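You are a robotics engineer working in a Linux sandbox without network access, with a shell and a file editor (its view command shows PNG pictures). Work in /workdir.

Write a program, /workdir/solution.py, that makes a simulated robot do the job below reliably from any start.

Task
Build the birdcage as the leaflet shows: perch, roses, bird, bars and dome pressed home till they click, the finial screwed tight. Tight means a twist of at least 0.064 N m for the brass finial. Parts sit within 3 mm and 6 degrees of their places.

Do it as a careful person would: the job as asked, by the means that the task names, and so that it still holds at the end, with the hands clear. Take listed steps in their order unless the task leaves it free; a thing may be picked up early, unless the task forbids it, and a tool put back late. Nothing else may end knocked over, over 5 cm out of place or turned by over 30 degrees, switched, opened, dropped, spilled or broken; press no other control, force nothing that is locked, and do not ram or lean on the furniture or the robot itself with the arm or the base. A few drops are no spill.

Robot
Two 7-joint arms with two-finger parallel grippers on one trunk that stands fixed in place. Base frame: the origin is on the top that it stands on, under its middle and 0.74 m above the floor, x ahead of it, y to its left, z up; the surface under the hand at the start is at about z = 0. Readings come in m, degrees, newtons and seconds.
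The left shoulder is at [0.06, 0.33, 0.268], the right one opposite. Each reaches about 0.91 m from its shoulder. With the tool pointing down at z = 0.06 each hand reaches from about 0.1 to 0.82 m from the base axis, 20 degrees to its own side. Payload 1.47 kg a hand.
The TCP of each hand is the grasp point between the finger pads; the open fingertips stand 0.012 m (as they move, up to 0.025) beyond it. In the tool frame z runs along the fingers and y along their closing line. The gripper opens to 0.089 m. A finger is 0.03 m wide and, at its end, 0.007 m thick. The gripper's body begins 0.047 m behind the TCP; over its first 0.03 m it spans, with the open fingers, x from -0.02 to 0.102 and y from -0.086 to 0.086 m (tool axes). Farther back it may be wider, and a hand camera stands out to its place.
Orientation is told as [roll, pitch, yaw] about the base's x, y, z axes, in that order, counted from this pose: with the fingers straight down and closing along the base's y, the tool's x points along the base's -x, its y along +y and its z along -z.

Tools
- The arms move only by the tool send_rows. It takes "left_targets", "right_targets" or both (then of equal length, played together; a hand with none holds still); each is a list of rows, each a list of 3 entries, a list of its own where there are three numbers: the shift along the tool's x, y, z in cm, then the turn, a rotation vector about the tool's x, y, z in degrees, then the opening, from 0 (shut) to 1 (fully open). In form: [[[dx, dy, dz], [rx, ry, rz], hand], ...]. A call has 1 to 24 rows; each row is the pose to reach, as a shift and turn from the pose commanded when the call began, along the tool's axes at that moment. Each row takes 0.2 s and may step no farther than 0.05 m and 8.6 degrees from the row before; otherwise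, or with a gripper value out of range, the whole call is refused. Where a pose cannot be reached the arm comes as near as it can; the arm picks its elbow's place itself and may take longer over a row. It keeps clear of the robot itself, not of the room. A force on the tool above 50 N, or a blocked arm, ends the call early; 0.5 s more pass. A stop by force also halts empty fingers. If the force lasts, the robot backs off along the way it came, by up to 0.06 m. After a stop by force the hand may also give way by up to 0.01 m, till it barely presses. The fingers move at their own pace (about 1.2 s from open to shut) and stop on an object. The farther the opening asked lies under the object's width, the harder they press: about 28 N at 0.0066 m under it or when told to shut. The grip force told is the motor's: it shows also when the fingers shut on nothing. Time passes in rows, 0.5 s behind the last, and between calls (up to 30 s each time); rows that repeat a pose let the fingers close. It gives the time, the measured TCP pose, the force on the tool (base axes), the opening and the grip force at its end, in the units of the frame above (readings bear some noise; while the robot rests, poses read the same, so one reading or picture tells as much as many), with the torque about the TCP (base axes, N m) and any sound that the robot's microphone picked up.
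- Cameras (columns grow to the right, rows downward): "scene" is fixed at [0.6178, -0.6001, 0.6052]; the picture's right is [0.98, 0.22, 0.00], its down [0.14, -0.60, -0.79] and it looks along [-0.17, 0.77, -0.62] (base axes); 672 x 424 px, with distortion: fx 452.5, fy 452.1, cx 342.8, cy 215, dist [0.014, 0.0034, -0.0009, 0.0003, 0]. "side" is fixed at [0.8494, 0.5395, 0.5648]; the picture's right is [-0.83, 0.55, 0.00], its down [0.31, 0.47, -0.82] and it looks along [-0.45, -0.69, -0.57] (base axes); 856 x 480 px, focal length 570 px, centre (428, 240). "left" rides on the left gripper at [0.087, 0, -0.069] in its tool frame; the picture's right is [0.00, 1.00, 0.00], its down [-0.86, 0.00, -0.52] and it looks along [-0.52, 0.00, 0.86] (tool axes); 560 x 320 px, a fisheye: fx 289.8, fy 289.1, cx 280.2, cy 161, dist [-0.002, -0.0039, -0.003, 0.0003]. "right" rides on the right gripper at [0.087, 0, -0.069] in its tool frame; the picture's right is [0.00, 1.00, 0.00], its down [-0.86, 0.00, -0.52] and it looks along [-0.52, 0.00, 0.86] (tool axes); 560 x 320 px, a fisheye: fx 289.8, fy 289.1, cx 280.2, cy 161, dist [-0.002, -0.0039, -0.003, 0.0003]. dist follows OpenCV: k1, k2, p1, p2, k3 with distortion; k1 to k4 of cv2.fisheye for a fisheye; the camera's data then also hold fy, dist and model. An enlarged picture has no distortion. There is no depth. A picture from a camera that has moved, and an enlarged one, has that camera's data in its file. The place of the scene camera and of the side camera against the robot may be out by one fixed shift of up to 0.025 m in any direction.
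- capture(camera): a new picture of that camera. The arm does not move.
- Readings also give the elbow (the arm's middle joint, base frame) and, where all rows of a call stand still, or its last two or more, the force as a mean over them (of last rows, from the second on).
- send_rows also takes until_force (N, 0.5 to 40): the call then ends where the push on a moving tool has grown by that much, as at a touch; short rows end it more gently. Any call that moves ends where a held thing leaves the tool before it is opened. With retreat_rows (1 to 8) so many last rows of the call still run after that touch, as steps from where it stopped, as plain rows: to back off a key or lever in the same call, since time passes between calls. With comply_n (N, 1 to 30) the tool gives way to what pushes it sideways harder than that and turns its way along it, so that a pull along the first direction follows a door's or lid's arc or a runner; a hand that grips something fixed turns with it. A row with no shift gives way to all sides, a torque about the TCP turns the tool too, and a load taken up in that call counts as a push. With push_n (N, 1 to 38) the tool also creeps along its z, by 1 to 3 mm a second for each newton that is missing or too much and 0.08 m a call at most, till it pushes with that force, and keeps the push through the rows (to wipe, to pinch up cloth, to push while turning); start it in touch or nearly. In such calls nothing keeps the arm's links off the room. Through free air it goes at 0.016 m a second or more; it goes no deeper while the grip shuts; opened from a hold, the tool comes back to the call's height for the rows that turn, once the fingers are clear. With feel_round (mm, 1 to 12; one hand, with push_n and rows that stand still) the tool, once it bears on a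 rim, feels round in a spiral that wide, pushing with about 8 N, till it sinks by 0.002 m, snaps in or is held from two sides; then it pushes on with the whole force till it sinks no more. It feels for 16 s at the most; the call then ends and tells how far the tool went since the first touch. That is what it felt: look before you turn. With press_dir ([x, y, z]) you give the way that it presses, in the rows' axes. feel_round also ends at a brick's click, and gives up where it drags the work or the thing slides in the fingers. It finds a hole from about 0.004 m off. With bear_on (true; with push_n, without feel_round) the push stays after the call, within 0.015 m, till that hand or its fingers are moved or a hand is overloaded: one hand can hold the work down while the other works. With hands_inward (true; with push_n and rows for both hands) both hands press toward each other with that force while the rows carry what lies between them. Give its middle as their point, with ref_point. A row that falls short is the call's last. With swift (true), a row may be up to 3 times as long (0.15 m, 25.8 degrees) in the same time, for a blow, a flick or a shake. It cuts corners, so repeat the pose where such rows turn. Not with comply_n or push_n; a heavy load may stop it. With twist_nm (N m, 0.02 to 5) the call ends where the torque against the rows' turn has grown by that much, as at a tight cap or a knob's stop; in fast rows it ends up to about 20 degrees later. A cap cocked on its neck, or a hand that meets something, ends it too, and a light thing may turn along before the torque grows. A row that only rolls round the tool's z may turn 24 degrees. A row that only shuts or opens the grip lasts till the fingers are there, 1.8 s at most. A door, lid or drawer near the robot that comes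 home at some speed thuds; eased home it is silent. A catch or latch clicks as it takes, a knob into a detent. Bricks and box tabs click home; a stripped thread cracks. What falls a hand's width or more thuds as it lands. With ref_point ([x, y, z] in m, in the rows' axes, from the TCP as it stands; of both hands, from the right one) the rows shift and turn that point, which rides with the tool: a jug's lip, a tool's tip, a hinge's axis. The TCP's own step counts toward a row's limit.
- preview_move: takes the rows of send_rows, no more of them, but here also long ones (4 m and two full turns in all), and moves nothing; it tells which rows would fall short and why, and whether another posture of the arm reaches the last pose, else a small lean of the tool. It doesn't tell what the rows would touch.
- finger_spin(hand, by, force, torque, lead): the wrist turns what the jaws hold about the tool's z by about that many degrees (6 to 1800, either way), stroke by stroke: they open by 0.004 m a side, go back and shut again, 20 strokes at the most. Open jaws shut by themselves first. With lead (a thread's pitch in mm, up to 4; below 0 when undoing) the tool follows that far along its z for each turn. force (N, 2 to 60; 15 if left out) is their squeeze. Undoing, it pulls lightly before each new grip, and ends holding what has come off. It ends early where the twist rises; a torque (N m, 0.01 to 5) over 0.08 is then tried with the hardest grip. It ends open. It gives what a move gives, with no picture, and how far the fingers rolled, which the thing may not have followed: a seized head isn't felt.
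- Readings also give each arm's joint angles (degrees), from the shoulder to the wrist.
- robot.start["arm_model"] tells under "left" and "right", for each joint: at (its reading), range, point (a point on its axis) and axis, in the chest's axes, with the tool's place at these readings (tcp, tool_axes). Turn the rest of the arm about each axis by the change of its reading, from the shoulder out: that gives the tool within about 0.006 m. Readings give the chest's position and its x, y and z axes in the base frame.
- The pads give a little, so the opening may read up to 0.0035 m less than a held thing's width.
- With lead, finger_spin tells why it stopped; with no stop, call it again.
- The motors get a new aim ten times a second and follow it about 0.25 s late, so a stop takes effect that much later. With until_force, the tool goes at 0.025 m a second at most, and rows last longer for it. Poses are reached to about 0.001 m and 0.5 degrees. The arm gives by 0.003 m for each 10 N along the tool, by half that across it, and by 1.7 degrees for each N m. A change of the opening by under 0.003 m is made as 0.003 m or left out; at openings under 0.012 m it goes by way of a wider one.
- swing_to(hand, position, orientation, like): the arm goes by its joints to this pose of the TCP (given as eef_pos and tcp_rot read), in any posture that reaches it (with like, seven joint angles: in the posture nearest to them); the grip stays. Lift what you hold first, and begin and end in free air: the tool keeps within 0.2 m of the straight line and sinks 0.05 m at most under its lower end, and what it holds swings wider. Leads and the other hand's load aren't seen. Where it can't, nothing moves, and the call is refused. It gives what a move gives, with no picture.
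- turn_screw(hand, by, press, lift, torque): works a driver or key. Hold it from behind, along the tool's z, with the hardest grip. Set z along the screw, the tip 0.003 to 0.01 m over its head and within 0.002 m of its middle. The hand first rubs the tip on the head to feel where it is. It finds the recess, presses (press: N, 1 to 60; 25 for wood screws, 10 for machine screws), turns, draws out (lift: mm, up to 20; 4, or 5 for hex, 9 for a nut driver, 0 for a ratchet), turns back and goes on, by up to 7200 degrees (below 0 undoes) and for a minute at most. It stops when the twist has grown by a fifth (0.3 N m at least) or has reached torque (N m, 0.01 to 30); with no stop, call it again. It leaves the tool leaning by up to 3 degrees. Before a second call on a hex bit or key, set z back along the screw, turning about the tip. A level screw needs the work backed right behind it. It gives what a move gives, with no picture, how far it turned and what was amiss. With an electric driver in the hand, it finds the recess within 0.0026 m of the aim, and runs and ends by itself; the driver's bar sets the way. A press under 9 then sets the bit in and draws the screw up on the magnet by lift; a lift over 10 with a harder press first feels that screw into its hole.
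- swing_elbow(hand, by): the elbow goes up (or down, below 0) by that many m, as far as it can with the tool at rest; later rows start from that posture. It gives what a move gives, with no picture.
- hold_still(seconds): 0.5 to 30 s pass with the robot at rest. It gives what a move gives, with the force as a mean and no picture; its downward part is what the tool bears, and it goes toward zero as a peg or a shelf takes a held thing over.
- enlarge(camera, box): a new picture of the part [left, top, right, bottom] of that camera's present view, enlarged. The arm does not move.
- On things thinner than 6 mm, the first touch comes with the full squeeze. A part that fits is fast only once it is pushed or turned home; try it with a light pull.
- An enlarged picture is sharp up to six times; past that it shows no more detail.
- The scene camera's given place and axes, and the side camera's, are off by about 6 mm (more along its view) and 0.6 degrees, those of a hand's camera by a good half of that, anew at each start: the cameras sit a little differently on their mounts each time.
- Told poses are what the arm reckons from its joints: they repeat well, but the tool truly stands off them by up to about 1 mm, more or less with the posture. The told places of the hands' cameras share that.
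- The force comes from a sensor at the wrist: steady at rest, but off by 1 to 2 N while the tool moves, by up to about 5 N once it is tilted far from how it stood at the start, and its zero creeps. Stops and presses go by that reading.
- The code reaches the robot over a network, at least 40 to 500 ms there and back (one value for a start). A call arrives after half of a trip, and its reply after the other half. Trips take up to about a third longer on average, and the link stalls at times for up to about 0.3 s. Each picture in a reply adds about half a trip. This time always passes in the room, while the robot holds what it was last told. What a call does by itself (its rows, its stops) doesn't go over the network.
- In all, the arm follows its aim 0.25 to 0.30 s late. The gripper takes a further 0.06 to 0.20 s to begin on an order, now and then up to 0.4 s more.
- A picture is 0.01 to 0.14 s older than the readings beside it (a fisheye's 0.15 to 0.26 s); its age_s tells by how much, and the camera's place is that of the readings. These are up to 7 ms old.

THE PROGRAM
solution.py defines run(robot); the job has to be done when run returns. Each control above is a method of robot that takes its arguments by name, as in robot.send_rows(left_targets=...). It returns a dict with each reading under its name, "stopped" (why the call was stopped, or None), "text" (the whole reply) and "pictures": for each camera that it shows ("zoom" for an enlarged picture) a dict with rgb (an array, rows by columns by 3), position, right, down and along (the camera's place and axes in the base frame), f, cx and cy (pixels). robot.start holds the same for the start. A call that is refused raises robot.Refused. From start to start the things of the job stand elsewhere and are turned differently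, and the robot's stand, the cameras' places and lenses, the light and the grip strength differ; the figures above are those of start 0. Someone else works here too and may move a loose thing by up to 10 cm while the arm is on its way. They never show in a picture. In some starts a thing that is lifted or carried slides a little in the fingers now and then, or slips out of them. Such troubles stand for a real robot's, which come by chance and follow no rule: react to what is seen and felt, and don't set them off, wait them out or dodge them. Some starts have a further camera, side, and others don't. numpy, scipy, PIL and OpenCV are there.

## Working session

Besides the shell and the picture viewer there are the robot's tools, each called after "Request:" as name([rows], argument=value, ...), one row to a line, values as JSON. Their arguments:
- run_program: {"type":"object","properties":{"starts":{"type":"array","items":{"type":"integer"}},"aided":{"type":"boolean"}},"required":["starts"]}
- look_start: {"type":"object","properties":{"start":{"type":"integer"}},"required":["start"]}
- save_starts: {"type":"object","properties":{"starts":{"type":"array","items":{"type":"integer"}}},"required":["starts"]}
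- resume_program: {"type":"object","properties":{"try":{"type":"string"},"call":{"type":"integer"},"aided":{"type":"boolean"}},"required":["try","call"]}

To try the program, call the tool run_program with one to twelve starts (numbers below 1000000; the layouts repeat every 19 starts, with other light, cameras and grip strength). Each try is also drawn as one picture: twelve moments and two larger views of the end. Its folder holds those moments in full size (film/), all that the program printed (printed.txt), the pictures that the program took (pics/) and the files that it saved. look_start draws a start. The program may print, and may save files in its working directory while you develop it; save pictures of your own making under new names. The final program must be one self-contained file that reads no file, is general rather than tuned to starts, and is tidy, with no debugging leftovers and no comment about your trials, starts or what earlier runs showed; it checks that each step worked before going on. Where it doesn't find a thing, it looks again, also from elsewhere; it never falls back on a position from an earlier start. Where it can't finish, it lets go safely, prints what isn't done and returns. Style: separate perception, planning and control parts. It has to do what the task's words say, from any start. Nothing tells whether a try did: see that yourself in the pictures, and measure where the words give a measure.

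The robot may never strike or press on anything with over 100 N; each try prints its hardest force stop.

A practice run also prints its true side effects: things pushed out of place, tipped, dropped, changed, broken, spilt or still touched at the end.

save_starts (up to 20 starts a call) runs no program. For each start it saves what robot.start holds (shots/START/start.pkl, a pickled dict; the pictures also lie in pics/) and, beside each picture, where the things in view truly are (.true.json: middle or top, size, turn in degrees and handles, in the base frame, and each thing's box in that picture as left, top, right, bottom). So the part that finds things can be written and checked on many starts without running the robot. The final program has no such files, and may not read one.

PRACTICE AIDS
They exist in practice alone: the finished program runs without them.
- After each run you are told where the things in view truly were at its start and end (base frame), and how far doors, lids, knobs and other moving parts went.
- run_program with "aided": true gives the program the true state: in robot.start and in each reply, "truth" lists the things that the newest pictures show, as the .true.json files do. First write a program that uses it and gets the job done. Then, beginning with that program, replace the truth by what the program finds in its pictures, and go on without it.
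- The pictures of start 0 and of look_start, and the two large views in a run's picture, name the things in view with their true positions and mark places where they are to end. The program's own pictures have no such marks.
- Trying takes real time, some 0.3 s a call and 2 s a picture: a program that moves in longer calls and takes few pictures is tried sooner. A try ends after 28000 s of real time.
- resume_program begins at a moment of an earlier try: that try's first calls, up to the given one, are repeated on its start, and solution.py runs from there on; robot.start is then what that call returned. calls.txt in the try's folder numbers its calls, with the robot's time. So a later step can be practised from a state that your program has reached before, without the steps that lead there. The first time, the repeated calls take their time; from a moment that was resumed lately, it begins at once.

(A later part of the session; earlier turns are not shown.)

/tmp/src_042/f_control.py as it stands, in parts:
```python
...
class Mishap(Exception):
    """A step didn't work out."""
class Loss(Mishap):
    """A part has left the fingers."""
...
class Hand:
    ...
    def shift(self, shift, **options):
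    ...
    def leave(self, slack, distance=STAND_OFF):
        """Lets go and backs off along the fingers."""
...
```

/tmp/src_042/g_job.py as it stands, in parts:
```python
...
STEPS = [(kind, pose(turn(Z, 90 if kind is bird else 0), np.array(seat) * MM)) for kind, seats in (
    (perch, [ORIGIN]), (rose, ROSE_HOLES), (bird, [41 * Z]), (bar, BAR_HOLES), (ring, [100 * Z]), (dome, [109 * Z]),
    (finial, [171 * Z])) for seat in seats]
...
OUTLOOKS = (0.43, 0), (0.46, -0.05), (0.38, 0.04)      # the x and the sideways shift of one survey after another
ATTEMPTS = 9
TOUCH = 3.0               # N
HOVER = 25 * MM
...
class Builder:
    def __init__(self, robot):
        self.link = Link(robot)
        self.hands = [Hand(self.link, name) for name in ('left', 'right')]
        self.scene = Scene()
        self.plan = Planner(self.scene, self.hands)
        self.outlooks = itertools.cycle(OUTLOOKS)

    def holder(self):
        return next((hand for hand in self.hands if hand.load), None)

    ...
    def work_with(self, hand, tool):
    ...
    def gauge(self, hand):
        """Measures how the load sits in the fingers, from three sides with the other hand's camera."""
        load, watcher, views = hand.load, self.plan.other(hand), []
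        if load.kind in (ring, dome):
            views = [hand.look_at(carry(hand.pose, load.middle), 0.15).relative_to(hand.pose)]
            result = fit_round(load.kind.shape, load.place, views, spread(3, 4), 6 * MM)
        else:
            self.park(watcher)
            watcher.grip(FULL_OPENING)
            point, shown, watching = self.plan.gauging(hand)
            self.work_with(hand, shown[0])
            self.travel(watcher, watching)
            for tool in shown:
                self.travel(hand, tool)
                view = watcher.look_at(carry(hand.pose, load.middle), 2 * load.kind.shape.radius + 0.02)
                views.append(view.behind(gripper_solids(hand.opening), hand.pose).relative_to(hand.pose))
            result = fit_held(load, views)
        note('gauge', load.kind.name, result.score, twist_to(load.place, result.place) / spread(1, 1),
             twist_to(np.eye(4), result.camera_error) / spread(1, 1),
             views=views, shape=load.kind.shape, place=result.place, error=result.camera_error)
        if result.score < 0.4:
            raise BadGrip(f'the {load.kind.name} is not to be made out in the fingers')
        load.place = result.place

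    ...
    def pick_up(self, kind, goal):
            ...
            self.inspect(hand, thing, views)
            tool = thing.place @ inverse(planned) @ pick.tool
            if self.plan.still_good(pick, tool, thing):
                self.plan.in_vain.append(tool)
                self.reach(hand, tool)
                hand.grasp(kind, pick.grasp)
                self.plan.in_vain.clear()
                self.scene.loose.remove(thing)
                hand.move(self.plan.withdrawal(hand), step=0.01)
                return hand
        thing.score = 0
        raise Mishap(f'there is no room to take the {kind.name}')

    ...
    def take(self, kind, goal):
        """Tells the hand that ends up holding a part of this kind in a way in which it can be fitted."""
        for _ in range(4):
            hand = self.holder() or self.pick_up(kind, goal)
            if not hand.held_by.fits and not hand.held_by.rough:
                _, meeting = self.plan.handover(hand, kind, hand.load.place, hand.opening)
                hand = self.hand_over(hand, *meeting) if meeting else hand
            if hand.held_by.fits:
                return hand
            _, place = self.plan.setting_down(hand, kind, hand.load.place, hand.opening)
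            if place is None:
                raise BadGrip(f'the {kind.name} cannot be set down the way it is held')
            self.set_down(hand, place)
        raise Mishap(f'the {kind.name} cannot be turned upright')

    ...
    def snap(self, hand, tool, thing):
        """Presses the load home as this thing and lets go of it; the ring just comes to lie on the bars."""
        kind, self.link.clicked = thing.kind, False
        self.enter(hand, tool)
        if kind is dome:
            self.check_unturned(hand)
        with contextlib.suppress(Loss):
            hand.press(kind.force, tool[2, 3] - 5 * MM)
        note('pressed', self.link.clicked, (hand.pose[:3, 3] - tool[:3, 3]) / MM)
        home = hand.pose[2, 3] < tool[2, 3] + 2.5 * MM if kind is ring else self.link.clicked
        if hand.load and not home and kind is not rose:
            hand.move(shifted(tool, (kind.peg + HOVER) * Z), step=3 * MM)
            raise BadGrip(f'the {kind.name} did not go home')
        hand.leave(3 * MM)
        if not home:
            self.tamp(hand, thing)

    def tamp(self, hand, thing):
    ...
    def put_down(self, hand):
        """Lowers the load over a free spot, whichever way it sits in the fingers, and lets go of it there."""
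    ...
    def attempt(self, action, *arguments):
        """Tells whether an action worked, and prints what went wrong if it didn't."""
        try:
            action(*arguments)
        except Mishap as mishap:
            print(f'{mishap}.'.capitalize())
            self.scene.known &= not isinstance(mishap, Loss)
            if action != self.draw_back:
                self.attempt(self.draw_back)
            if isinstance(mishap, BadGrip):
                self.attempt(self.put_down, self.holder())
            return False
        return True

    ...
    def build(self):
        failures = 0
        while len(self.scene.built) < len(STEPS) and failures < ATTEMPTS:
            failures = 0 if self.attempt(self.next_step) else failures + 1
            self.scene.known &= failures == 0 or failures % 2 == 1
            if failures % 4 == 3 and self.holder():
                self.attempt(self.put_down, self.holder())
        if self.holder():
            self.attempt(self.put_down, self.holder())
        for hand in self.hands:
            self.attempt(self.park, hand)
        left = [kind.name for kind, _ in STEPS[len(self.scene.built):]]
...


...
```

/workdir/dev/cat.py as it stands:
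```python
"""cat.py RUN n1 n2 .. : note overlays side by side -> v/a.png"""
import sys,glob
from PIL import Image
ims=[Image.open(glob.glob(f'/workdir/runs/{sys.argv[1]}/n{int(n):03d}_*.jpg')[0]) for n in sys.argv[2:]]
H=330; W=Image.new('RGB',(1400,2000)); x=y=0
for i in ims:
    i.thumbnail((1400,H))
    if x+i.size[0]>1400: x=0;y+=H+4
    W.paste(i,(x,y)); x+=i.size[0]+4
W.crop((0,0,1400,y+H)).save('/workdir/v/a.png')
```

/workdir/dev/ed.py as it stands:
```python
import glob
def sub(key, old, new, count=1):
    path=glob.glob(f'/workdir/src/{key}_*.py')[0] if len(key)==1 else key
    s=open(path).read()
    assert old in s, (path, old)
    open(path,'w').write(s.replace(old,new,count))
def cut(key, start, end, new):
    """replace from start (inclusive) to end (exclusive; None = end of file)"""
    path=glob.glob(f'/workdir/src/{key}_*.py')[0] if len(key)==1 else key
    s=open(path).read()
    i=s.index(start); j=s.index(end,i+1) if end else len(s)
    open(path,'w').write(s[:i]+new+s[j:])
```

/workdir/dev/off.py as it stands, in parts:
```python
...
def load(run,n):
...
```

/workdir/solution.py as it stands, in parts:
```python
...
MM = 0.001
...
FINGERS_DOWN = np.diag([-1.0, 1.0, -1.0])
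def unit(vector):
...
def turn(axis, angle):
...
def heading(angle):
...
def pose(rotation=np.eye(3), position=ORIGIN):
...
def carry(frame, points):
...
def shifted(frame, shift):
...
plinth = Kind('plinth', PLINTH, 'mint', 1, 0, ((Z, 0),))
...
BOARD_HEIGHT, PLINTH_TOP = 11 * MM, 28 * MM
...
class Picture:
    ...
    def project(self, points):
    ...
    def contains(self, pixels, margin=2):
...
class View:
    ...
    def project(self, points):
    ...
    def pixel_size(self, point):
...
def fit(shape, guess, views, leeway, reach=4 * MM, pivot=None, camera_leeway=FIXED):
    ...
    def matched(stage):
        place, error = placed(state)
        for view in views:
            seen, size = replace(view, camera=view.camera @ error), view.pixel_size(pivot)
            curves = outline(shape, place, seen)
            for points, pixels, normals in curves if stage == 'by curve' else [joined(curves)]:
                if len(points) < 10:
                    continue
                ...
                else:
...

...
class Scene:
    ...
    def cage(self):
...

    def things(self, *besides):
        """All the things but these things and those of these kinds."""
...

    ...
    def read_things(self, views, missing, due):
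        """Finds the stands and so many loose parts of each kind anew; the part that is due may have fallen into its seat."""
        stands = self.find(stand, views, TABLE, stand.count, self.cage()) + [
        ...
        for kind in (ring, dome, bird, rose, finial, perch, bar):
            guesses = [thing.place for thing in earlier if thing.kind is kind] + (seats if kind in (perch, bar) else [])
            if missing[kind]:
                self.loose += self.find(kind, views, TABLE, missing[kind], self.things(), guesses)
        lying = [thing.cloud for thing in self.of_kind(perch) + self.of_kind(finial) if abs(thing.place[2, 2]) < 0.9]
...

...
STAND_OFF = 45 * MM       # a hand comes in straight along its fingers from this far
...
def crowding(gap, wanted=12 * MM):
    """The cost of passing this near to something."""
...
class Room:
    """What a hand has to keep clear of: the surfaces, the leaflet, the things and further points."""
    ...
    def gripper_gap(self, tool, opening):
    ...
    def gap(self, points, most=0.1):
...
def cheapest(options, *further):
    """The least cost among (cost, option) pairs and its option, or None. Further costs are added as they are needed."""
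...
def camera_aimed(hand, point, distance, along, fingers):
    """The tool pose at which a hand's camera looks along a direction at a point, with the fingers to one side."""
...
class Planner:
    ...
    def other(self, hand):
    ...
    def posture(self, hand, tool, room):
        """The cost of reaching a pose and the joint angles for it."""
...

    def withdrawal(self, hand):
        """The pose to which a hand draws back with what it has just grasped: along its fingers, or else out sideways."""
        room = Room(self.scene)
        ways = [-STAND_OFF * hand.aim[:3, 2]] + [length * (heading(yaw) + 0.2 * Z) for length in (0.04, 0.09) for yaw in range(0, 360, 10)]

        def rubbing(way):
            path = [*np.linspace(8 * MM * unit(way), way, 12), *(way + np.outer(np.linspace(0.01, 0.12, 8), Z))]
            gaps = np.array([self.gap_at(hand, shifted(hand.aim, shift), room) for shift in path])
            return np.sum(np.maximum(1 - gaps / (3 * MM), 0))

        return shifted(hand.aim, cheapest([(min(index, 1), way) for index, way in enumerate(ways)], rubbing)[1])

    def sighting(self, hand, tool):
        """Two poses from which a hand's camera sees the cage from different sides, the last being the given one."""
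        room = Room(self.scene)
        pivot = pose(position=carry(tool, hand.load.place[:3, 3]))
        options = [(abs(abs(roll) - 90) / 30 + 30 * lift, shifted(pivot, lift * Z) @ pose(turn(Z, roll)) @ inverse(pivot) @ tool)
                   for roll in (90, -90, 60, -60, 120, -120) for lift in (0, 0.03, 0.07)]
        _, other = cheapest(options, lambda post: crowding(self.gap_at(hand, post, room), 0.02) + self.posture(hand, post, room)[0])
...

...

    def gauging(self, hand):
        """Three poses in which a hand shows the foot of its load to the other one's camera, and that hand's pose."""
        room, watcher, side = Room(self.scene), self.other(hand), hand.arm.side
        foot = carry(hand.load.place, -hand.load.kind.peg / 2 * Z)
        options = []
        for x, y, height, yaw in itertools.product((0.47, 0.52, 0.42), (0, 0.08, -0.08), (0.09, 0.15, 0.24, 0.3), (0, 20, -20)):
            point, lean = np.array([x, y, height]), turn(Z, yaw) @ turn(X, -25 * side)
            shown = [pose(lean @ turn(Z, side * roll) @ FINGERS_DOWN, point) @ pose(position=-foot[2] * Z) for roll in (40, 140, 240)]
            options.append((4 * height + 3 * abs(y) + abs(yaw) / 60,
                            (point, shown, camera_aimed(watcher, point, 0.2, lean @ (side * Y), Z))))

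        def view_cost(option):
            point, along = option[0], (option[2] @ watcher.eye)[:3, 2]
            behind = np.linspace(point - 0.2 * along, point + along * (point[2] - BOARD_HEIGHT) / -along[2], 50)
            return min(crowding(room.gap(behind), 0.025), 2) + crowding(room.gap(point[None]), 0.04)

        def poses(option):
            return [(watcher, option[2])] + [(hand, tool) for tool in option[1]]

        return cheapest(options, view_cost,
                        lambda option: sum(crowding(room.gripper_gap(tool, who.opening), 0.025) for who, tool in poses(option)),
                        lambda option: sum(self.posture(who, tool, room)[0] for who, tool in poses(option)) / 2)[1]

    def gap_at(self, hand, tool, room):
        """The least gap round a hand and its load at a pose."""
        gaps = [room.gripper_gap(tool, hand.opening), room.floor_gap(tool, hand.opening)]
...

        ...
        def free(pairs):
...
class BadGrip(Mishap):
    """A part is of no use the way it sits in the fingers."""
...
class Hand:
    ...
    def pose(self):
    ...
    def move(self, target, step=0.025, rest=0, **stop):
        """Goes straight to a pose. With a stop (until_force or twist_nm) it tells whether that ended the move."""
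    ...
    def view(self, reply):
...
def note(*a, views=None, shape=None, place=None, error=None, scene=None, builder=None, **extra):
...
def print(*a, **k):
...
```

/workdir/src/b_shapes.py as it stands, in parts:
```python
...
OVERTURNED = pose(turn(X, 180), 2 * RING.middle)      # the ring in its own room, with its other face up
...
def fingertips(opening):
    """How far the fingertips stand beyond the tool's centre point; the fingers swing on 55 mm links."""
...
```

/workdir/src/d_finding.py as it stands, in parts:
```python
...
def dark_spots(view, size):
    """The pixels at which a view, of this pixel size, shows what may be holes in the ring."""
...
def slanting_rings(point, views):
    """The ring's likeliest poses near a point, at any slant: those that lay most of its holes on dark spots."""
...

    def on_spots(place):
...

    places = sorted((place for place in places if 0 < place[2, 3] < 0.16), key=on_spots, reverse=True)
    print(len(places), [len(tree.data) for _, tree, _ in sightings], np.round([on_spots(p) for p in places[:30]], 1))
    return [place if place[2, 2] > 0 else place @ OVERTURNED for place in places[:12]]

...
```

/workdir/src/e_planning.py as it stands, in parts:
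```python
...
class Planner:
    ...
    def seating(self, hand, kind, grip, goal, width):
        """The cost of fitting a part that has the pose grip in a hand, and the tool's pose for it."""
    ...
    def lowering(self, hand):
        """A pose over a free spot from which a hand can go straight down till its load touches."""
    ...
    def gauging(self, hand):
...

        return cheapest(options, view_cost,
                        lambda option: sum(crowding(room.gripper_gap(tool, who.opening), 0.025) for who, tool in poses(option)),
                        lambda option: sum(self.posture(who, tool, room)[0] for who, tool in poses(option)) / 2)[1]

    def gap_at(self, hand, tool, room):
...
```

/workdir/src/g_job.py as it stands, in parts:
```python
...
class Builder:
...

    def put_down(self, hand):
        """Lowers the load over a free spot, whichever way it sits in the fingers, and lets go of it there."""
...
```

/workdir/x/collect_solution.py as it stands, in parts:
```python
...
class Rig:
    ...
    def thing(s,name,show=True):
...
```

```bash
cd /workdir; cp -r src /tmp/src_pre44; PYTHONPATH=dev python3 - <<'EOF'
from ed import *
sub('d',"""    print(len(places), [len(tree.data) for _, tree, _ in sightings], np.round([on_spots(p) for p in places[:30]], 1))
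    return [place if place[2, 2] > 0 else place @ OVERTURNED for place in places[:12]]""",
"""    return [place if place[2, 2] > 0 else place @ OVERTURNED for place in places[:6]]""")
sub('d',"""    for view in views:
        size = view.pixel_size(point)
        spots = dark_spots(view, size)
""","""    for view in (view for view in views if view.picture.contains(view.project(point), -60).all()):
        size = view.pixel_size(point)
        spots = dark_spots(view, size)
""")
sub('d',"""            guesses = [thing.place for thing in earlier if thing.kind is kind] + (seats if kind in (perch, bar) else [])
""","""            guesses = [thing.place for thing in earlier if thing.kind is kind] + (seats if kind in (perch, bar) else [])
            guesses += slanting_rings(self.plinth.middle + 0.05 * Z, views) if kind is due.kind is ring else []
""")
sub('d','''"""Finds the stands and so many loose parts of each kind anew; the part that is due may have fallen into its seat."""''',
'''"""Finds the stands and so many loose parts of each kind anew; the part that is due may have fallen onto the cage."""''')
cut('e','    def withdrawal(self, hand):','    def sighting(self','''    def withdrawal(self, hand):
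        """Two poses for a hand that has just grasped something: back along its fingers or else aside, and up till it is free."""
        room, rises = Room(self.scene), np.linspace(0.01, 0.13, 13)
        ways = [-STAND_OFF * hand.aim[:3, 2]] + [length * (heading(yaw) + 0.2 * Z) for length in (0.006, 0.015, 0.04, 0.09)
                                                 for yaw in range(0, 360, 15)]

        def gaps(shifts):
            return np.array([self.gap_at(hand, shifted(hand.aim, shift), room) for shift in shifts])

        def rubbing(way):
            path = [*np.linspace(6 * MM * unit(way), way, int(np.linalg.norm(way) / (4 * MM))), *(way + np.outer(rises, Z))]
            return np.sum(np.maximum(1 - gaps(path) / (3 * MM), 0))

        _, way = cheapest([(min(index, 1), way) for index, way in enumerate(ways)], rubbing)
        rise = max(rises[gaps(way + np.outer(rises - 0.01, Z)) < 8 * MM], default=0)
        return shifted(hand.aim, way), shifted(hand.aim, way + rise * Z)

''')
sub('g',"""                hand.move(self.plan.withdrawal(hand), step=0.01)
""","""                aside, above = self.plan.withdrawal(hand)
                note('withdrawal', (aside - hand.aim)[:3, 3] / MM, (above - aside)[2, 3] / MM)
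                hand.move(aside, step=0.01)
                hand.move(above, step=5 * MM, until_force=8)
""")
sub('g',"""            point, shown, watching = self.plan.gauging(hand)
""","""            shown, watching = self.plan.gauging(hand)
""")
cut('e','    def gauging(self, hand):','    def gap_at(','''    def gauging(self, hand):
        """Three poses in which a hand shows the foot of its load to the other one's camera, and that hand's pose."""
        room, watcher, side = Room(self.scene), self.other(hand), hand.arm.side
        foot = carry(hand.load.place, -hand.load.kind.peg / 2 * Z)
        options = []
        for x, y, height, yaw in itertools.product((0.47, 0.52, 0.42), (0, 0.08, -0.08), (0.09, 0.15, 0.24, 0.3), (0, 20, -20)):
            point, lean = np.array([x, y, height]), turn(Z, yaw) @ turn(X, -25 * side)
            shown = [pose(lean @ turn(Z, side * roll) @ FINGERS_DOWN, point) @ pose(position=-foot[2] * Z) for roll in (40, 140, 240)]
            options.append((4 * height + 3 * abs(y) + abs(yaw) / 60,
                            (point, shown, camera_aimed(watcher, point, 0.2, lean @ (side * Y), Z))))

        def view_cost(option):
            point, along = option[0], (option[2] @ watcher.eye)[:3, 2]
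            behind = np.linspace(point - 0.2 * along, point + along * (point[2] - BOARD_HEIGHT) / -along[2], 50)
            return min(crowding(room.gap(behind), 0.025), 2) + crowding(room.gap(point[None]), 0.04)

        def poses(option):
            return [(watcher, option[2])] + [(hand, tool) for tool in option[1]]

        _, best = cheapest(options, view_cost,
                           lambda option: sum(crowding(room.gripper_gap(tool, who.opening), 0.025) for who, tool in poses(option)),
                           lambda option: sum(self.posture(who, tool, room)[0] for who, tool in poses(option)) / 2)
        return best[1:] if best else ([None] * 3, None)

''')
sub('g',"""        self.outlooks = itertools.cycle(OUTLOOKS)
""","""        self.outlooks = itertools.cycle(OUTLOOKS)
        self.fallen = set()             # the kinds of the parts that have slipped out of the fingers
        self.ring_overturned = False    # whether the ring is thought to lie with its top face down
""")
sub('g',"""            hand = self.holder() or self.pick_up(kind, goal)
""","""            hand = self.holder() or self.pick_up(kind, goal)
            if self.ring_overturned:
                hand.load.place, hand.held_by = hand.load.place @ OVERTURNED, replace(hand.held_by, fits=False)
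                self.ring_overturned = False
""")
sub('g',"""            hand.move(shifted(tool, (kind.peg + HOVER) * Z), step=3 * MM)
            raise BadGrip(f'the {kind.name} did not go home')
""","""            hand.move(shifted(tool, (kind.peg + HOVER) * Z), step=3 * MM)
            if kind is dome and ring in self.fallen:      # the ring's faces look alike, but only one of them takes the dome
                self.scene.unbuild()
                self.ring_overturned = True
            raise BadGrip(f'the {kind.name} did not go home')
""")
sub('d',"""    def things(self, *besides):""","""    def unbuild(self):
        \"\"\"Counts the thing that was fitted last as loose again.\"\"\"
        self.loose.append(self.cage()[-1])
        self.built.pop()

    def things(self, *besides):""")
sub('g',"""            self.scene.known &= not isinstance(mishap, Loss)
""","""            if isinstance(mishap, Loss):
                self.scene.known = False
                self.fallen.add(STEPS[len(self.scene.built)][0])
""")
cut('g','        failures = 0\n        while','        if self.holder():\n            self.attempt(self.put_down, self.holder())\n        for hand','''        failures = [0] * len(STEPS)
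        while (step := len(self.scene.built)) < len(STEPS) and failures[step] < ATTEMPTS:
            if not self.attempt(self.next_step):
                failures[step] += 1
                self.scene.known &= failures[step] % 2 == 1
                if failures[step] % 4 == 3 and self.holder():
                    self.attempt(self.put_down, self.holder())
''')
EOF
sed -n '/def attempt/,$p' src/g_job.py; python3 build.py final; python3 -m pyflakes solution.py 2>/dev/null | head
```

```text
    def attempt(self, action, *arguments):
        """Tells whether an action worked, and prints what went wrong if it didn't."""
        try:
            action(*arguments)
        except Mishap as mishap:
            print(f'{mishap}.'.capitalize())
            if isinstance(mishap, Loss):
                self.scene.known = False
                self.fallen.add(STEPS[len(self.scene.built)][0])
            if action != self.draw_back:
                self.attempt(self.draw_back)
            if isinstance(mishap, BadGrip):
                self.attempt(self.put_down, self.holder())
            return False
        return True

    def next_step(self):
        note('step', len(self.scene.built), builder=self)
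        if not self.scene.known:
            self.survey()
            note('step', len(self.scene.built), 'surveyed', builder=self)
        self.fit_part(*STEPS[len(self.scene.built)])

    def build(self):
        failures = [0] * len(STEPS)
        while (step := len(self.scene.built)) < len(STEPS) and failures[step] < ATTEMPTS:
            if not self.attempt(self.next_step):
                failures[step] += 1
                self.scene.known &= failures[step] % 2 == 1
                if failures[step] % 4 == 3 and self.holder():
                    self.attempt(self.put_down, self.holder())
        if self.holder():
            self.attempt(self.put_down, self.holder())
        for hand in self.hands:
            self.attempt(self.park, hand)
        left = [kind.name for kind, _ in STEPS[len(self.scene.built):]]
        print(f'Not fitted: {", ".join(left)}.' if left else 'The birdcage is built.')


def run(robot):
    Builder(robot).build()
2248 lines
```

```bash
cd /workdir; PYTHONPATH=dev python3 - <<'EOF'
from ed import *
sub('e',"""        _, best = cheapest(options, view_cost,
                           lambda option: sum(crowding(room.gripper_gap(tool, who.opening), 0.025) for who, tool in poses(option)),
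                           lambda option: sum(self.posture(who, tool, room)[0] for who, tool in poses(option)) / 2)
        return best[1:] if best else ([None] * 3, None)
""","""        return cheapest(options, view_cost,
                        lambda option: sum(crowding(room.gripper_gap(tool, who.opening), 0.025) for who, tool in poses(option)),
                        lambda option: sum(self.posture(who, tool, room)[0] for who, tool in poses(option)) / 2)[1]
""")
sub('e','''"""Three poses in which a hand shows the foot of its load to the other one's camera, and that hand's pose."""''',
'''"""A point, three poses in which a hand shows the foot of its load there, and the other hand's pose to see it."""''')
sub('g',"""            shown, watching = self.plan.gauging(hand)
""","""            showing = self.plan.gauging(hand)
            if showing is None:
                raise Mishap(f'there is no room to look at the {load.kind.name}')
            _, shown, watching = showing
""")
cut('g','    def put_down(self, hand):','    def attempt(','''    def put_down(self):
        """Lowers what a hand may hold over a free spot, whichever way it sits in the fingers, and lets go of it there."""
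        hand = self.holder()
        if hand:
            self.scene.known = False
            self.work_with(hand, self.plan.lowering(hand))
            hand.shift((BOARD_HEIGHT + fingertips(hand.opening) + 2 * MM - hand.aim[2, 3]) * Z, step=4 * MM, until_force=TOUCH)
            hand.leave(5 * MM, 0.12)

''')
sub('g',"""            if isinstance(mishap, BadGrip):
                self.attempt(self.put_down, self.holder())""","""            if isinstance(mishap, BadGrip):
                self.attempt(self.put_down)""")
sub('g',"""                if failures[step] % 4 == 3 and self.holder():
                    self.attempt(self.put_down, self.holder())
        if self.holder():
            self.attempt(self.put_down, self.holder())
""","""                if failures[step] % 4 == 3:
                    self.attempt(self.put_down)
        self.attempt(self.put_down)
""")
EOF
cat > dev/x3.tpl <<'EOF'
# a deliberate drop of the ring beside the middle of the cage, for testing the recovery
def experiment(b):
    def drop():
        kind, seat = STEPS[len(b.scene.built)]
        hand = b.take(kind, b.scene.plinth.place @ seat)
        _, tool = b.plan.seating(hand, kind, hand.load.place, b.scene.plinth.place @ seat, hand.opening)
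        b.work_with(hand, shifted(tool, np.array(OFFSET) * MM))
        hand.leave(6 * MM, 0)
        note('DROP', OFFSET)
        raise Loss('the ring was dropped on purpose')
    b.attempt(drop)
    b.build()
EOF
cat > X3 <<'EOF'
#!/bin/bash
# X3 RUN STATE "dx,dy,dz"
cd /workdir; sed "s/OFFSET/($3)/" dev/x3.tpl > dev/x3.py; python3 build.py dev stop=14 resume=runs/$1/state_$2.pkl exp=dev/x3.py
EOF
chmod +x X3; ./X3 042_start150 0726 "45,10,40"
```

```text
2444 lines
```

Request:
resume_program(try="042_start150", call=726)

```text
start 150: the program ran to its end; ended at 1373 s after 133 calls; force stops 0; side effects: none; picture: runs/044_start150/film.png
truly, at the start (base frame, m): green cage ring middle [0.475, -0.205, 0.024], turned 90.0 degrees; turned perch middle [0.513, 0.001, 0.019], turned 148.0 degrees; china bluebird middle [0.537, -0.046, 0.021], turned -174.0 degrees; mauve paper rose middle [0.525, 0.054, 0.026], turned 90.0 degrees; mauve paper rose middle [0.55, 0.136, 0.022], turned 57.0 degrees; cage bar middle [0.345, -0.125, 0.076], turned 90.0 degrees; cage bar middle [0.345, -0.17, 0.076], turned 90.0 degrees; cage bar middle [0.345, -0.215, 0.076], turned 90.0 degrees; cage bar middle [0.345, -0.26, 0.076], turned 90.0 degrees; cage bar middle [0.345, 0.125, 0.076], turned 90.0 degrees; cage bar middle [0.345, 0.17, 0.076], turned 90.0 degrees; cage bar middle [0.345, 0.215, 0.076], turned 90.0 degrees; cage bar middle [0.345, 0.26, 0.076], turned 90.0 degrees; wire dome middle [0.453, 0.151, 0.05], turned 162.0 degrees; brass finial middle [0.295, 0.275, 0.025], turned 79.0 degrees; birdcage leaflet middle [0.178, -0.027, 0.133], turned 90.0 degrees
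truly, at the end (base frame, m): green cage ring middle [0.378, -0.001, 0.133], turned 0.0 degrees; turned perch middle [0.378, -0.001, 0.043], turned 107.0 degrees; china bluebird middle [0.378, 0.001, 0.079], turned 89.0 degrees; mauve paper rose middle [0.399, 0.02, 0.03], turned -165.0 degrees; mauve paper rose middle [0.397, -0.022, 0.03], turned -32.0 degrees; cage bar middle [0.398, -0.049, 0.077], turned 2.0 degrees; cage bar middle [0.358, -0.049, 0.077], turned 107.0 degrees; cage bar middle [0.358, 0.047, 0.077], turned -27.0 degrees; cage bar middle [0.426, -0.021, 0.077], turned 80.0 degrees; cage bar middle [0.33, -0.021, 0.077], turned 84.0 degrees; cage bar middle [0.426, 0.019, 0.077], turned -108.0 degrees; cage bar middle [0.398, 0.047, 0.077], turned -86.0 degrees; cage bar middle [0.33, 0.019, 0.077], turned 59.0 degrees; wire dome middle [0.378, -0.001, 0.169], turned 90.0 degrees; brass finial middle [0.295, 0.275, 0.025], turned 79.0 degrees; green cage plinth middle [0.378, -0.001, 0.02], turned 90.0 degrees
The ring was dropped on purpose.
built 14 time 1373 cpu 17 MB 301
```

```bash
cd /workdir; cat L; W=170 ./L 044_start150 | cut -c1-170 | head -70
```

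```text
#!/bin/bash
# L run [from-call] [to-call] : log without routes and survey lists
awk -v a=${2:-0} -v b=${3:-99999} '$1+0>=a && $1+0<=b && $0 !~ /^        / && $4!="route" && $0 !~ /changed by as much/' /workdir/runs/$1/log.txt | tr -s ' ' | cut -c1-${W:-170}
 0 0.0 1 limits (-1, -1) (-1, -1) (-1, -1) 4.12.0
 731 1186.7 1 inspect ring True 0.453 [ 0.4755 -0.2039 0.0242] [ 0.0014 -0.0031 1. ] [001]
 731 1186.7 2 pick right 1 True [ 0.5108 -0.1677 0.0458] [-0.0014 0.0031 -1. ] 0.0318
 735 1193.0 2 inspect ring True 0.453 [ 0.4764 -0.2054 0.0228] [0.0092 0.008 0.9999] [002]
 739 1200.2 2 grasp 0 0.0187 28 [-0.2 -0.2 -0.3]
 739 1200.2 2 withdrawal [ 0.42 0.36 45. ] 0
 743 1207.6 2 DROP (45, 10, 40)
 743 1207.6 2 PRINT The ring was dropped on purpose.
 743 1207.6 2 step 12
 776 1235.4 8 survey [003]
 776 1235.4 8 step 12 surveyed
 781 1248.5 8 inspect ring True 0.4377 [0.4453 0.0029 0.0343] [0.287 0.0231 0.9577] [004]
 781 1248.5 9 pick left 1 True [0.4832 0.0414 0.0445] [-0.287 -0.0231 -0.9577] 0.0318
 786 1259.4 9 inspect ring True 0.4377 [0.4468 0.0015 0.0328] [0.2867 0.016 0.9579] [005]
 790 1267.2 9 grasp 0 0.0187 27.8 [-0.4 -1.5 0.5]
 790 1267.2 12 withdrawal [ 4.24 -4.24 1.2 ] 100
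 794 1276.5 12 gauge ring 0.6704431 [ 0.7963 0.5824 0.6319 0.7247 -0.5108 -0.5546] [0. 0. 0. 0. 0. 0.] [006]
 801 1290.2 13 sight 0.7230968 [-0. 0.16 -0.78 -0.15 0. 2.39] [007]
 801 1290.2 13 ready
 803 1295.5 13 peck [0. 0. 0.] 6.404 [ 0. -0.2 0.1] [-0.41 -0.26 3.62]
 804 1296.6 13 press [ 0.4 -0.2 0. ] [-0.1 0.2 -0.9 0. 0. 0. ]
 805 1297.7 13 press [ 0.1 -0.1 -0.2] [-0.1 0.1 -2.4 0. 0. 0. ]
 806 1298.8 13 press [0. 0. 1.] [ 0.3 0. -2.8 0. 0. 0. ]
 807 1299.8 13 press [-0.3 0.4 2.9] [ 0.4 -0.1 -2.8 0. 0. 0. ]
 808 1300.9 13 press [-0.3 -0.2 4.1] [ 0.3 0.1 -2.8 -0. -0.1 -0. ]
 809 1301.9 13 press [0.7 0.4 5.9] [ 0. 0. -2.9 -0. -0.2 -0. ]
 810 1303.0 13 press [ 1.1 -0.5 7.1] [-0.2 0.1 -2.8 -0.1 -0.3 -0. ]
 811 1304.0 13 press [-0.8 -0.3 8.6] [ 0.2 0. -2.9 0. 0.1 -0.1]
 812 1305.3 13 pressed False [-0.2264 -0.0874 0.7964]
 814 1308.0 13 step 13
 818 1317.2 14 inspect dome True 0.6477 [0.4525 0.1503 0.0527] [-0.0015 0.0002 1. ] [008]
 818 1317.2 14 pick left 0 True [0.4524 0.1504 0.0966] [ 0.0015 -0.0002 -1. ] 0.034
 822 1324.0 14 inspect dome True 0.6477 [0.4532 0.1507 0.051 ] [-0.0018 0.0005 1. ] [009]
 826 1331.2 14 grasp 0 0.0221 28.3 [0.1 0.1 0.6]
 826 1331.2 14 withdrawal [-0.08 0.02 45. ] 0
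 829 1334.0 15 gauge dome 0.6510873 [ 0.8114 0.0797 -0.1155 -0.042 0.399 0.1015] [0. 0. 0. 0. 0. 0.] [010]
 837 1344.8 16 sight 0.9710463 [ 0.01 -1.02 0.5 0.1 -0.02 0.83] [011]
 837 1344.8 16 ready
 839 1349.5 16 peck [0. 0. 0.] 4.348 [-0.7 0.9 4.1] [ 0.59 -0.43 2.65]
 841 1350.7 17 gauge dome 0.6470212 [-0.082 -0.0065 0.4942 0.0348 -0.2042 -0.2529] [0. 0. 0. 0. 0. 0.] [012]
 842 1352.7 17 press [0.6 0.5 5.3] [-0.4 0.1 -0.1 -0.0997 -0.1004 -0.0008]
 843 1353.7 17 press [-0.5 0.4 6.5] [ 0.1 0. -0.1 -0.0003 0.1 0.0009]
 844 1354.8 17 press [ 0.4 -0.3 7.9] [-0.3 0.2 -0.2 -0.1 -0.0003 0. ]
 845 1355.9 17 press [ 0.4 -0.1 9.4] [-0.3 0.3 -0.2 -0.0997 -0.1004 -0.0008]
 846 1356.9 17 press [ 0.1 0.3 10.9] [-0.3 0.2 -0.2 -0.0997 -0.1004 -0.0008]
 847 1358.0 17 press [ 0. 0.1 10.9] [-0.3 0.2 -0.2 -0.0997 -0.1004 -0.0008]
 848 1359.0 17 press [ 0.2 -0.7 12. ] [-0.4 0.4 -0.3 -0.1993 -0.2007 -0.0014]
 849 1360.1 17 press [-0.1 -0.4 13.4] [-0.1 0.3 -0.3 0. 0. 0. ]
 850 1361.2 17 press [ 0.1 0.5 15. ] [-0.2 0.2 -0.3 0. 0. 0. ]
 851 1362.2 17 press [-0.1 1.2 16.5] [-0.2 0. -0.4 0. 0. 0. ]
 852 1363.3 17 press [ 0.1 0.2 17.9] [-0.3 0.2 -0.4 -0.0997 -0.1004 -0.0008]
 853 1364.3 17 press [ 0. 0.6 19.5] [-0.2 0.1 -0.4 -0.0997 -0.1004 -0.0008]
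 854 1365.4 17 press [ 0.1 -0.3 20.5] [-0.3 0.4 -0.5 -0.1997 -0.1007 -0.0007]
 855 1366.4 17 press [-0.3 -0.3 22.1] [-0.2 0.7 -0.6 -0.2993 -0.2011 -0.0012]
 856 1367.5 17 send_rows None ['heard: snap'] 
 856 1367.5 17 press [-0.2 -0.1 22.3] [ 0. 0.7 -1.5 0. -0.1 -0.1]
 857 1369.9 17 pressed True [0.38 0.6 1.25]
 859 1372.8 17 step 14
 859 1372.8 17 PRINT built 14 time 1373 cpu 17 MB 301
```

```bash
cd /workdir; cat > dev/x3.tpl <<'EOF'
# deliberate drops of the ring beside the middle of the cage, for testing the recovery
def experiment(b):
    def drop(offset):
        kind, seat = STEPS[len(b.scene.built)]
        hand = b.take(kind, b.scene.plinth.place @ seat)
        _, tool = b.plan.seating(hand, kind, hand.load.place, b.scene.plinth.place @ seat, hand.opening)
        b.work_with(hand, shifted(tool, np.array(offset) * MM))
        hand.leave(6 * MM, 0)
        note('DROP', offset, builder=b)
        raise Loss('the ring was dropped on purpose')
    offsets = [OFFSET]
    for offset in offsets:
        b.attempt(drop, offset)
        for n in range(1, 8):
            if b.attempt(b.next_step):
                break
            b.scene.known &= n % 2 == 1
        else:
            return
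        print('refitted after', offset, 'in', n)
        if offset is not offsets[-1]:
            b.scene.unbuild()
    b.build()
EOF
sed -i 's/s\/OFFSET\/($3)\//s\/OFFSET\/$3\//' X3; cat X3; ./X3 042_start150 0726 "(62,20,40),(25,25,50),(78,0,60),(20,-55,60),(0,70,45)"
```

```text
#!/bin/bash
# X3 RUN STATE "dx,dy,dz"
cd /workdir; sed "s/OFFSET/$3/" dev/x3.tpl > dev/x3.py; python3 build.py dev stop=14 resume=runs/$1/state_$2.pkl exp=dev/x3.py
2455 lines
```

Request:
resume_program(try="042_start150", call=726)

```text
start 150: the program ran to its end; ended at 1674 s after 378 calls; force stops 0; side effects: none; picture: runs/045_start150/film.png
truly, at the start (base frame, m): green cage ring middle [0.475, -0.205, 0.024], turned 90.0 degrees; turned perch middle [0.513, 0.001, 0.019], turned 148.0 degrees; china bluebird middle [0.537, -0.046, 0.021], turned -174.0 degrees; mauve paper rose middle [0.525, 0.054, 0.026], turned 90.0 degrees; mauve paper rose middle [0.55, 0.136, 0.022], turned 57.0 degrees; cage bar middle [0.345, -0.125, 0.076], turned 90.0 degrees; cage bar middle [0.345, -0.17, 0.076], turned 90.0 degrees; cage bar middle [0.345, -0.215, 0.076], turned 90.0 degrees; cage bar middle [0.345, -0.26, 0.076], turned 90.0 degrees; cage bar middle [0.345, 0.125, 0.076], turned 90.0 degrees; cage bar middle [0.345, 0.17, 0.076], turned 90.0 degrees; cage bar middle [0.345, 0.215, 0.076], turned 90.0 degrees; cage bar middle [0.345, 0.26, 0.076], turned 90.0 degrees; wire dome middle [0.453, 0.151, 0.05], turned 162.0 degrees; brass finial middle [0.295, 0.275, 0.025], turned 79.0 degrees; birdcage leaflet middle [0.178, -0.027, 0.133], turned 90.0 degrees
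truly, at the end (base frame, m): green cage ring middle [0.569, 0.314, 0.012], turned -4.0 degrees; turned perch middle [0.378, -0.008, 0.043], turned 111.0 degrees; china bluebird middle [0.378, -0.005, 0.079], turned 93.0 degrees; mauve paper rose middle [0.397, 0.015, 0.03], turned -161.0 degrees; mauve paper rose middle [0.399, -0.027, 0.03], turned -28.0 degrees; cage bar middle [0.401, -0.054, 0.077], turned 7.0 degrees; cage bar middle [0.362, -0.057, 0.077], turned 111.0 degrees; cage bar middle [0.355, 0.039, 0.077], turned -23.0 degrees; cage bar middle [0.427, -0.024, 0.077], turned 84.0 degrees; cage bar middle [0.332, -0.031, 0.077], turned 88.0 degrees; cage bar middle [0.425, 0.015, 0.077], turned -104.0 degrees; cage bar middle [0.394, 0.041, 0.077], turned -82.0 degrees; cage bar middle [0.329, 0.009, 0.077], turned 63.0 degrees; wire dome middle [0.453, 0.151, 0.05], turned 162.0 degrees; brass finial middle [0.295, 0.275, 0.025], turned 79.0 degrees; green cage plinth middle [0.378, -0.008, 0.02], turned 94.0 degrees
The ring was dropped on purpose.
refitted after (62, 20, 40) in 1
The ring was dropped on purpose.
The ring is not to be made out in the fingers.
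The ring is not where it was seen.
There is no room to take the ring.
There is no room to take the ring.
The ring is not to be made out in the fingers.
The ring is not where it was seen.
There is no room to take the ring.
built 12 time 1674 cpu 62 MB 313
```

```bash
cd /workdir; W=170 ./L 045_start150 | grep -v " press " | cut -c1-150 | head -70; grep " ring 0" runs/045_start150/log.txt | grep -v gauge
```

```text
 0 0.0 1 limits (-1, -1) (-1, -1) (-1, -1) 4.12.0
 731 1186.7 1 inspect ring True 0.455 [ 0.4756 -0.2038 0.0242] [ 0.0004 -0.0042 1. ] [001]
 731 1186.7 2 pick right 1 True [ 0.5109 -0.1676 0.0458] [-0.0004 0.0042 -1. ] 0.0318
 735 1193.1 2 inspect ring True 0.455 [ 0.4763 -0.2053 0.0228] [0.0109 0.0057 0.9999] [002]
 739 1200.3 2 grasp 0 0.0187 27.8 [-0.1 -0.1 -0.2]
 739 1200.3 2 withdrawal [ 0.49 0.26 45. ] 0
 743 1207.8 2 DROP (62, 20, 40)
 743 1207.8 2 PRINT The ring was dropped on purpose.
 743 1207.8 2 step 12
 776 1234.8 8 survey [003]
 776 1234.8 8 step 12 surveyed
 780 1244.1 8 inspect ring True 0.4153 [ 0.5242 -0.007 0.0251] [ 0.0139 -0.0965 0.9952] [004]
 780 1244.1 9 pick left 1 True [0.5397 0.039 0.051 ] [-0.0139 0.0965 -0.9952] 0.0318
 785 1253.0 9 inspect ring True 0.4153 [ 0.5272 -0.0075 0.0221] [ 0.0011 -0.0942 0.9956] [005]
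 789 1260.0 9 grasp 0 0.0187 27.4 [ 0.2 0.2 -0.1]
 789 1260.0 9 withdrawal [ 0.05 -4.24 44.8 ] 0
 792 1262.9 10 gauge ring 0.7365802 [ 0.91 0.75 0.23 0.7 -0.87 1.39] [0. 0. 0. 0. 0. 0.] [006]
 800 1273.3 11 sight 0.70539355 [-0.6025 -0.7507 -0.9558 -0.0104 -0.0726 -0.5509] [007]
 800 1273.3 11 ready
 802 1278.6 11 peck [0. 0. 0.] 6.693 [-0.5 -0.7 -0.1] [-0.01 -0.15 3.2 ]
 812 1289.5 11 pressed False [-0.3123 -0.0608 0.6066]
 814 1292.2 11 PRINT refitted after (62, 20, 40) in 1
 819 1301.1 12 inspect ring True 0.4956 [ 0.3773 -0.0001 0.1331] [0.0013 0.0008 1. ] [008]
 819 1301.1 13 pick right 0 True [ 0.4142 -0.0348 0.1546] [-0.0013 -0.0008 -1. ] 0.0318
 823 1309.2 13 inspect ring True 0.4956 [ 0.3785 -0.0004 0.1327] [-0.0034 0.0014 1. ] [009]
 827 1316.0 13 grasp 0 0.0187 28.2 [-0.6 0. -0.3]
 827 1316.0 14 withdrawal [-0.15 0.06 45. ] 0
 830 1322.8 14 DROP (25, 25, 50)
 830 1322.8 14 PRINT The ring was dropped on purpose.
 830 1322.8 14 step 12
 864 1355.4 20 survey [010]
 864 1355.4 20 step 12 surveyed
 869 1367.5 20 inspect ring True 0.4456 [0.4215 0.0504 0.0571] [0.6154 0.3041 0.7272] [011]
 869 1367.5 20 pick left 0 True [0.4014 0.0926 0.0861] [-0.6154 -0.3041 -0.7272] 0.0318
 874 1376.3 21 inspect ring True 0.4456 [0.4213 0.0507 0.0562] [0.6182 0.2929 0.7295] [012]
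 878 1383.1 21 grasp 0 0.0187 28.3 [-1.4 -3.6 1. ]
 878 1383.1 24 withdrawal [-5.2 -3. 1.2] 90
 882 1392.4 24 gauge ring 0.1577087 [ 3.58 -2.76 2.54 -1.33 -0.46 9.43] [0. 0. 0. 0. 0. 0.] [013]
 882 1392.4 24 PRINT The ring is not to be made out in the fingers.
 882 1392.4 24 way out left [27.83 13.32 32.76]
 888 1413.2 25 step 12
 920 1435.7 30 survey [014]
 920 1435.7 30 step 12 surveyed
 924 1446.0 31 inspect ring True 0.1955 [ 0.3824 -0.0071 0.0297] [-0.0844 -0.2193 0.972 ] [015]
 927 1450.2 31 inspect ring False 0.1955 [ 0.3824 -0.0071 0.0297] [-0.0844 -0.2193 0.972 ] [016]
 927 1450.2 31 PRINT The ring is not where it was seen.
 927 1450.2 31 step 12
 959 1475.9 37 survey [017]
 959 1475.9 37 step 12 surveyed
 963 1489.6 37 inspect ring True 0.4133 [ 0.3775 -0.0106 0.0293] [-0.0014 -0.0057 1. ] [018]
 966 1497.3 38 inspect ring True 0.4133 [ 0.3776 -0.0076 0.025 ] [ 0.0125 -0.0136 0.9998] [019]
 966 1497.3 38 PRINT There is no room to take the ring.
 966 1497.3 38 step 12
 970 1505.0 39 inspect ring True 0.3404 [ 0.379 -0.0071 0.0257] [ 0.0014 -0.0046 1. ] [020]
 973 1510.3 39 inspect ring True 0.3404 [ 0.3782 -0.0079 0.0249] [ 0.0022 -0.0046 1. ] [021]
 973 1510.3 40 PRINT There is no room to take the ring.
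 973 1510.3 40 step 12
1005 1538.6 47 survey [022]
1005 1538.6 47 step 12 surveyed
1010 1552.1 48 inspect ring True 0.3047 [0.5757 0.3025 0.0154] [ 0.0269 -0.0043 0.9996] [023]
1010 1552.1 48 pick left 0 True [0.5975 0.2565 0.0361] [-0.0269 0.0043 -0.9996] 0.0318
1014 1559.7 48 inspect ring True 0.3047 [0.5767 0.3024 0.0153] [ 0.0438 -0.005 0.999 ] [024]
1018 1566.7 48 grasp 0 0.0187 27.9 [ 0. -0.4 0.4]
1018 1566.7 48 withdrawal [ 1.97 -0.23 44.96] 0
1021 1569.5 48 gauge ring 0.36737925 [ 2.06 0.28 3.06 -0.11 -1.97 0.33] [0. 0. 0. 0. 0. 0.] [025]
1021 1569.5 48 PRINT The ring is not to be made out in the fingers.
1026 1587.6 49 step 12
1058 1612.5 54 survey [026]
1058 1612.5 54 step 12 surveyed
1062 1625.3 55 inspect ring True 0.3816 [ 0.3778 -0.0116 0.0284] [-0.008 -0.0584 0.9983] [027]
        ring 0.59 [525.9  -6.7  26.2] [-0.01 -0.12  0.99]
        ring 0.63 [421.2  50.9  58.6] [0.61 0.31 0.73]
        ring 0.47 [378.1  -1.6  30.6] [-0.05 -0.24  0.97]
        ring 0.36 [379.6  -9.6  27.8] [ 0.03 -0.09  1.  ]
        ring 0.39 [574.7 303.3  15. ] [0.02 0.01 1.  ]
        ring 0.46 [377.7  -9.   28.9] [-0.02 -0.06  1.  ]
        ring 0.37 [379.6  -9.7  27.4] [ 0.06 -0.09  0.99]
```

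View /workdir/runs/045_start150/film.png

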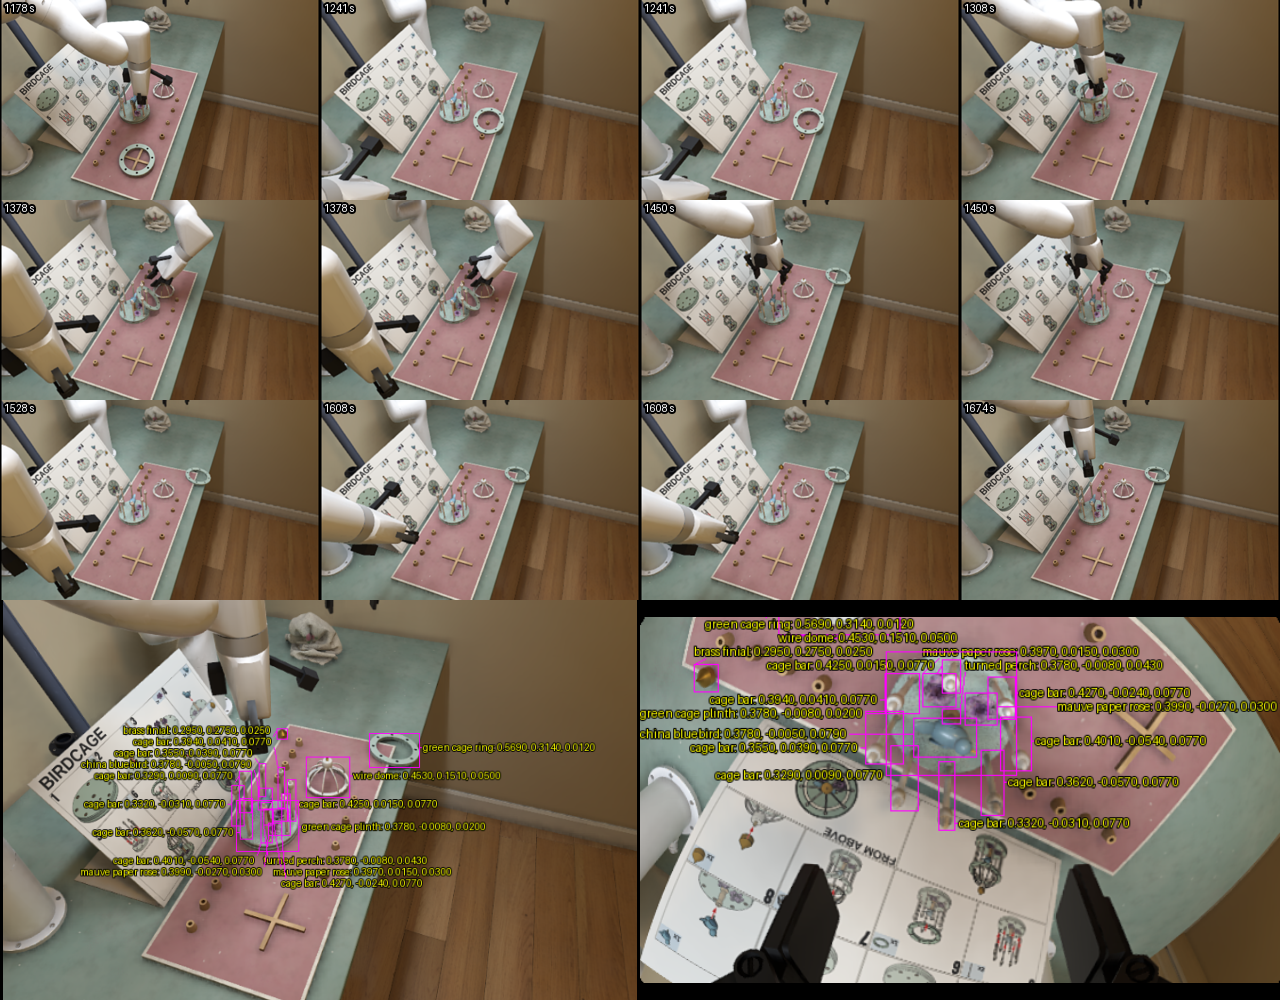

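```bash
cd /workdir; python3 dev/cat.py 045_start150 6 13 25 12; python3 -c "
import cv2; print(cv2.imread('/workdir/v/a.png').shape)"
```

```text
(664, 1400, 3)
```

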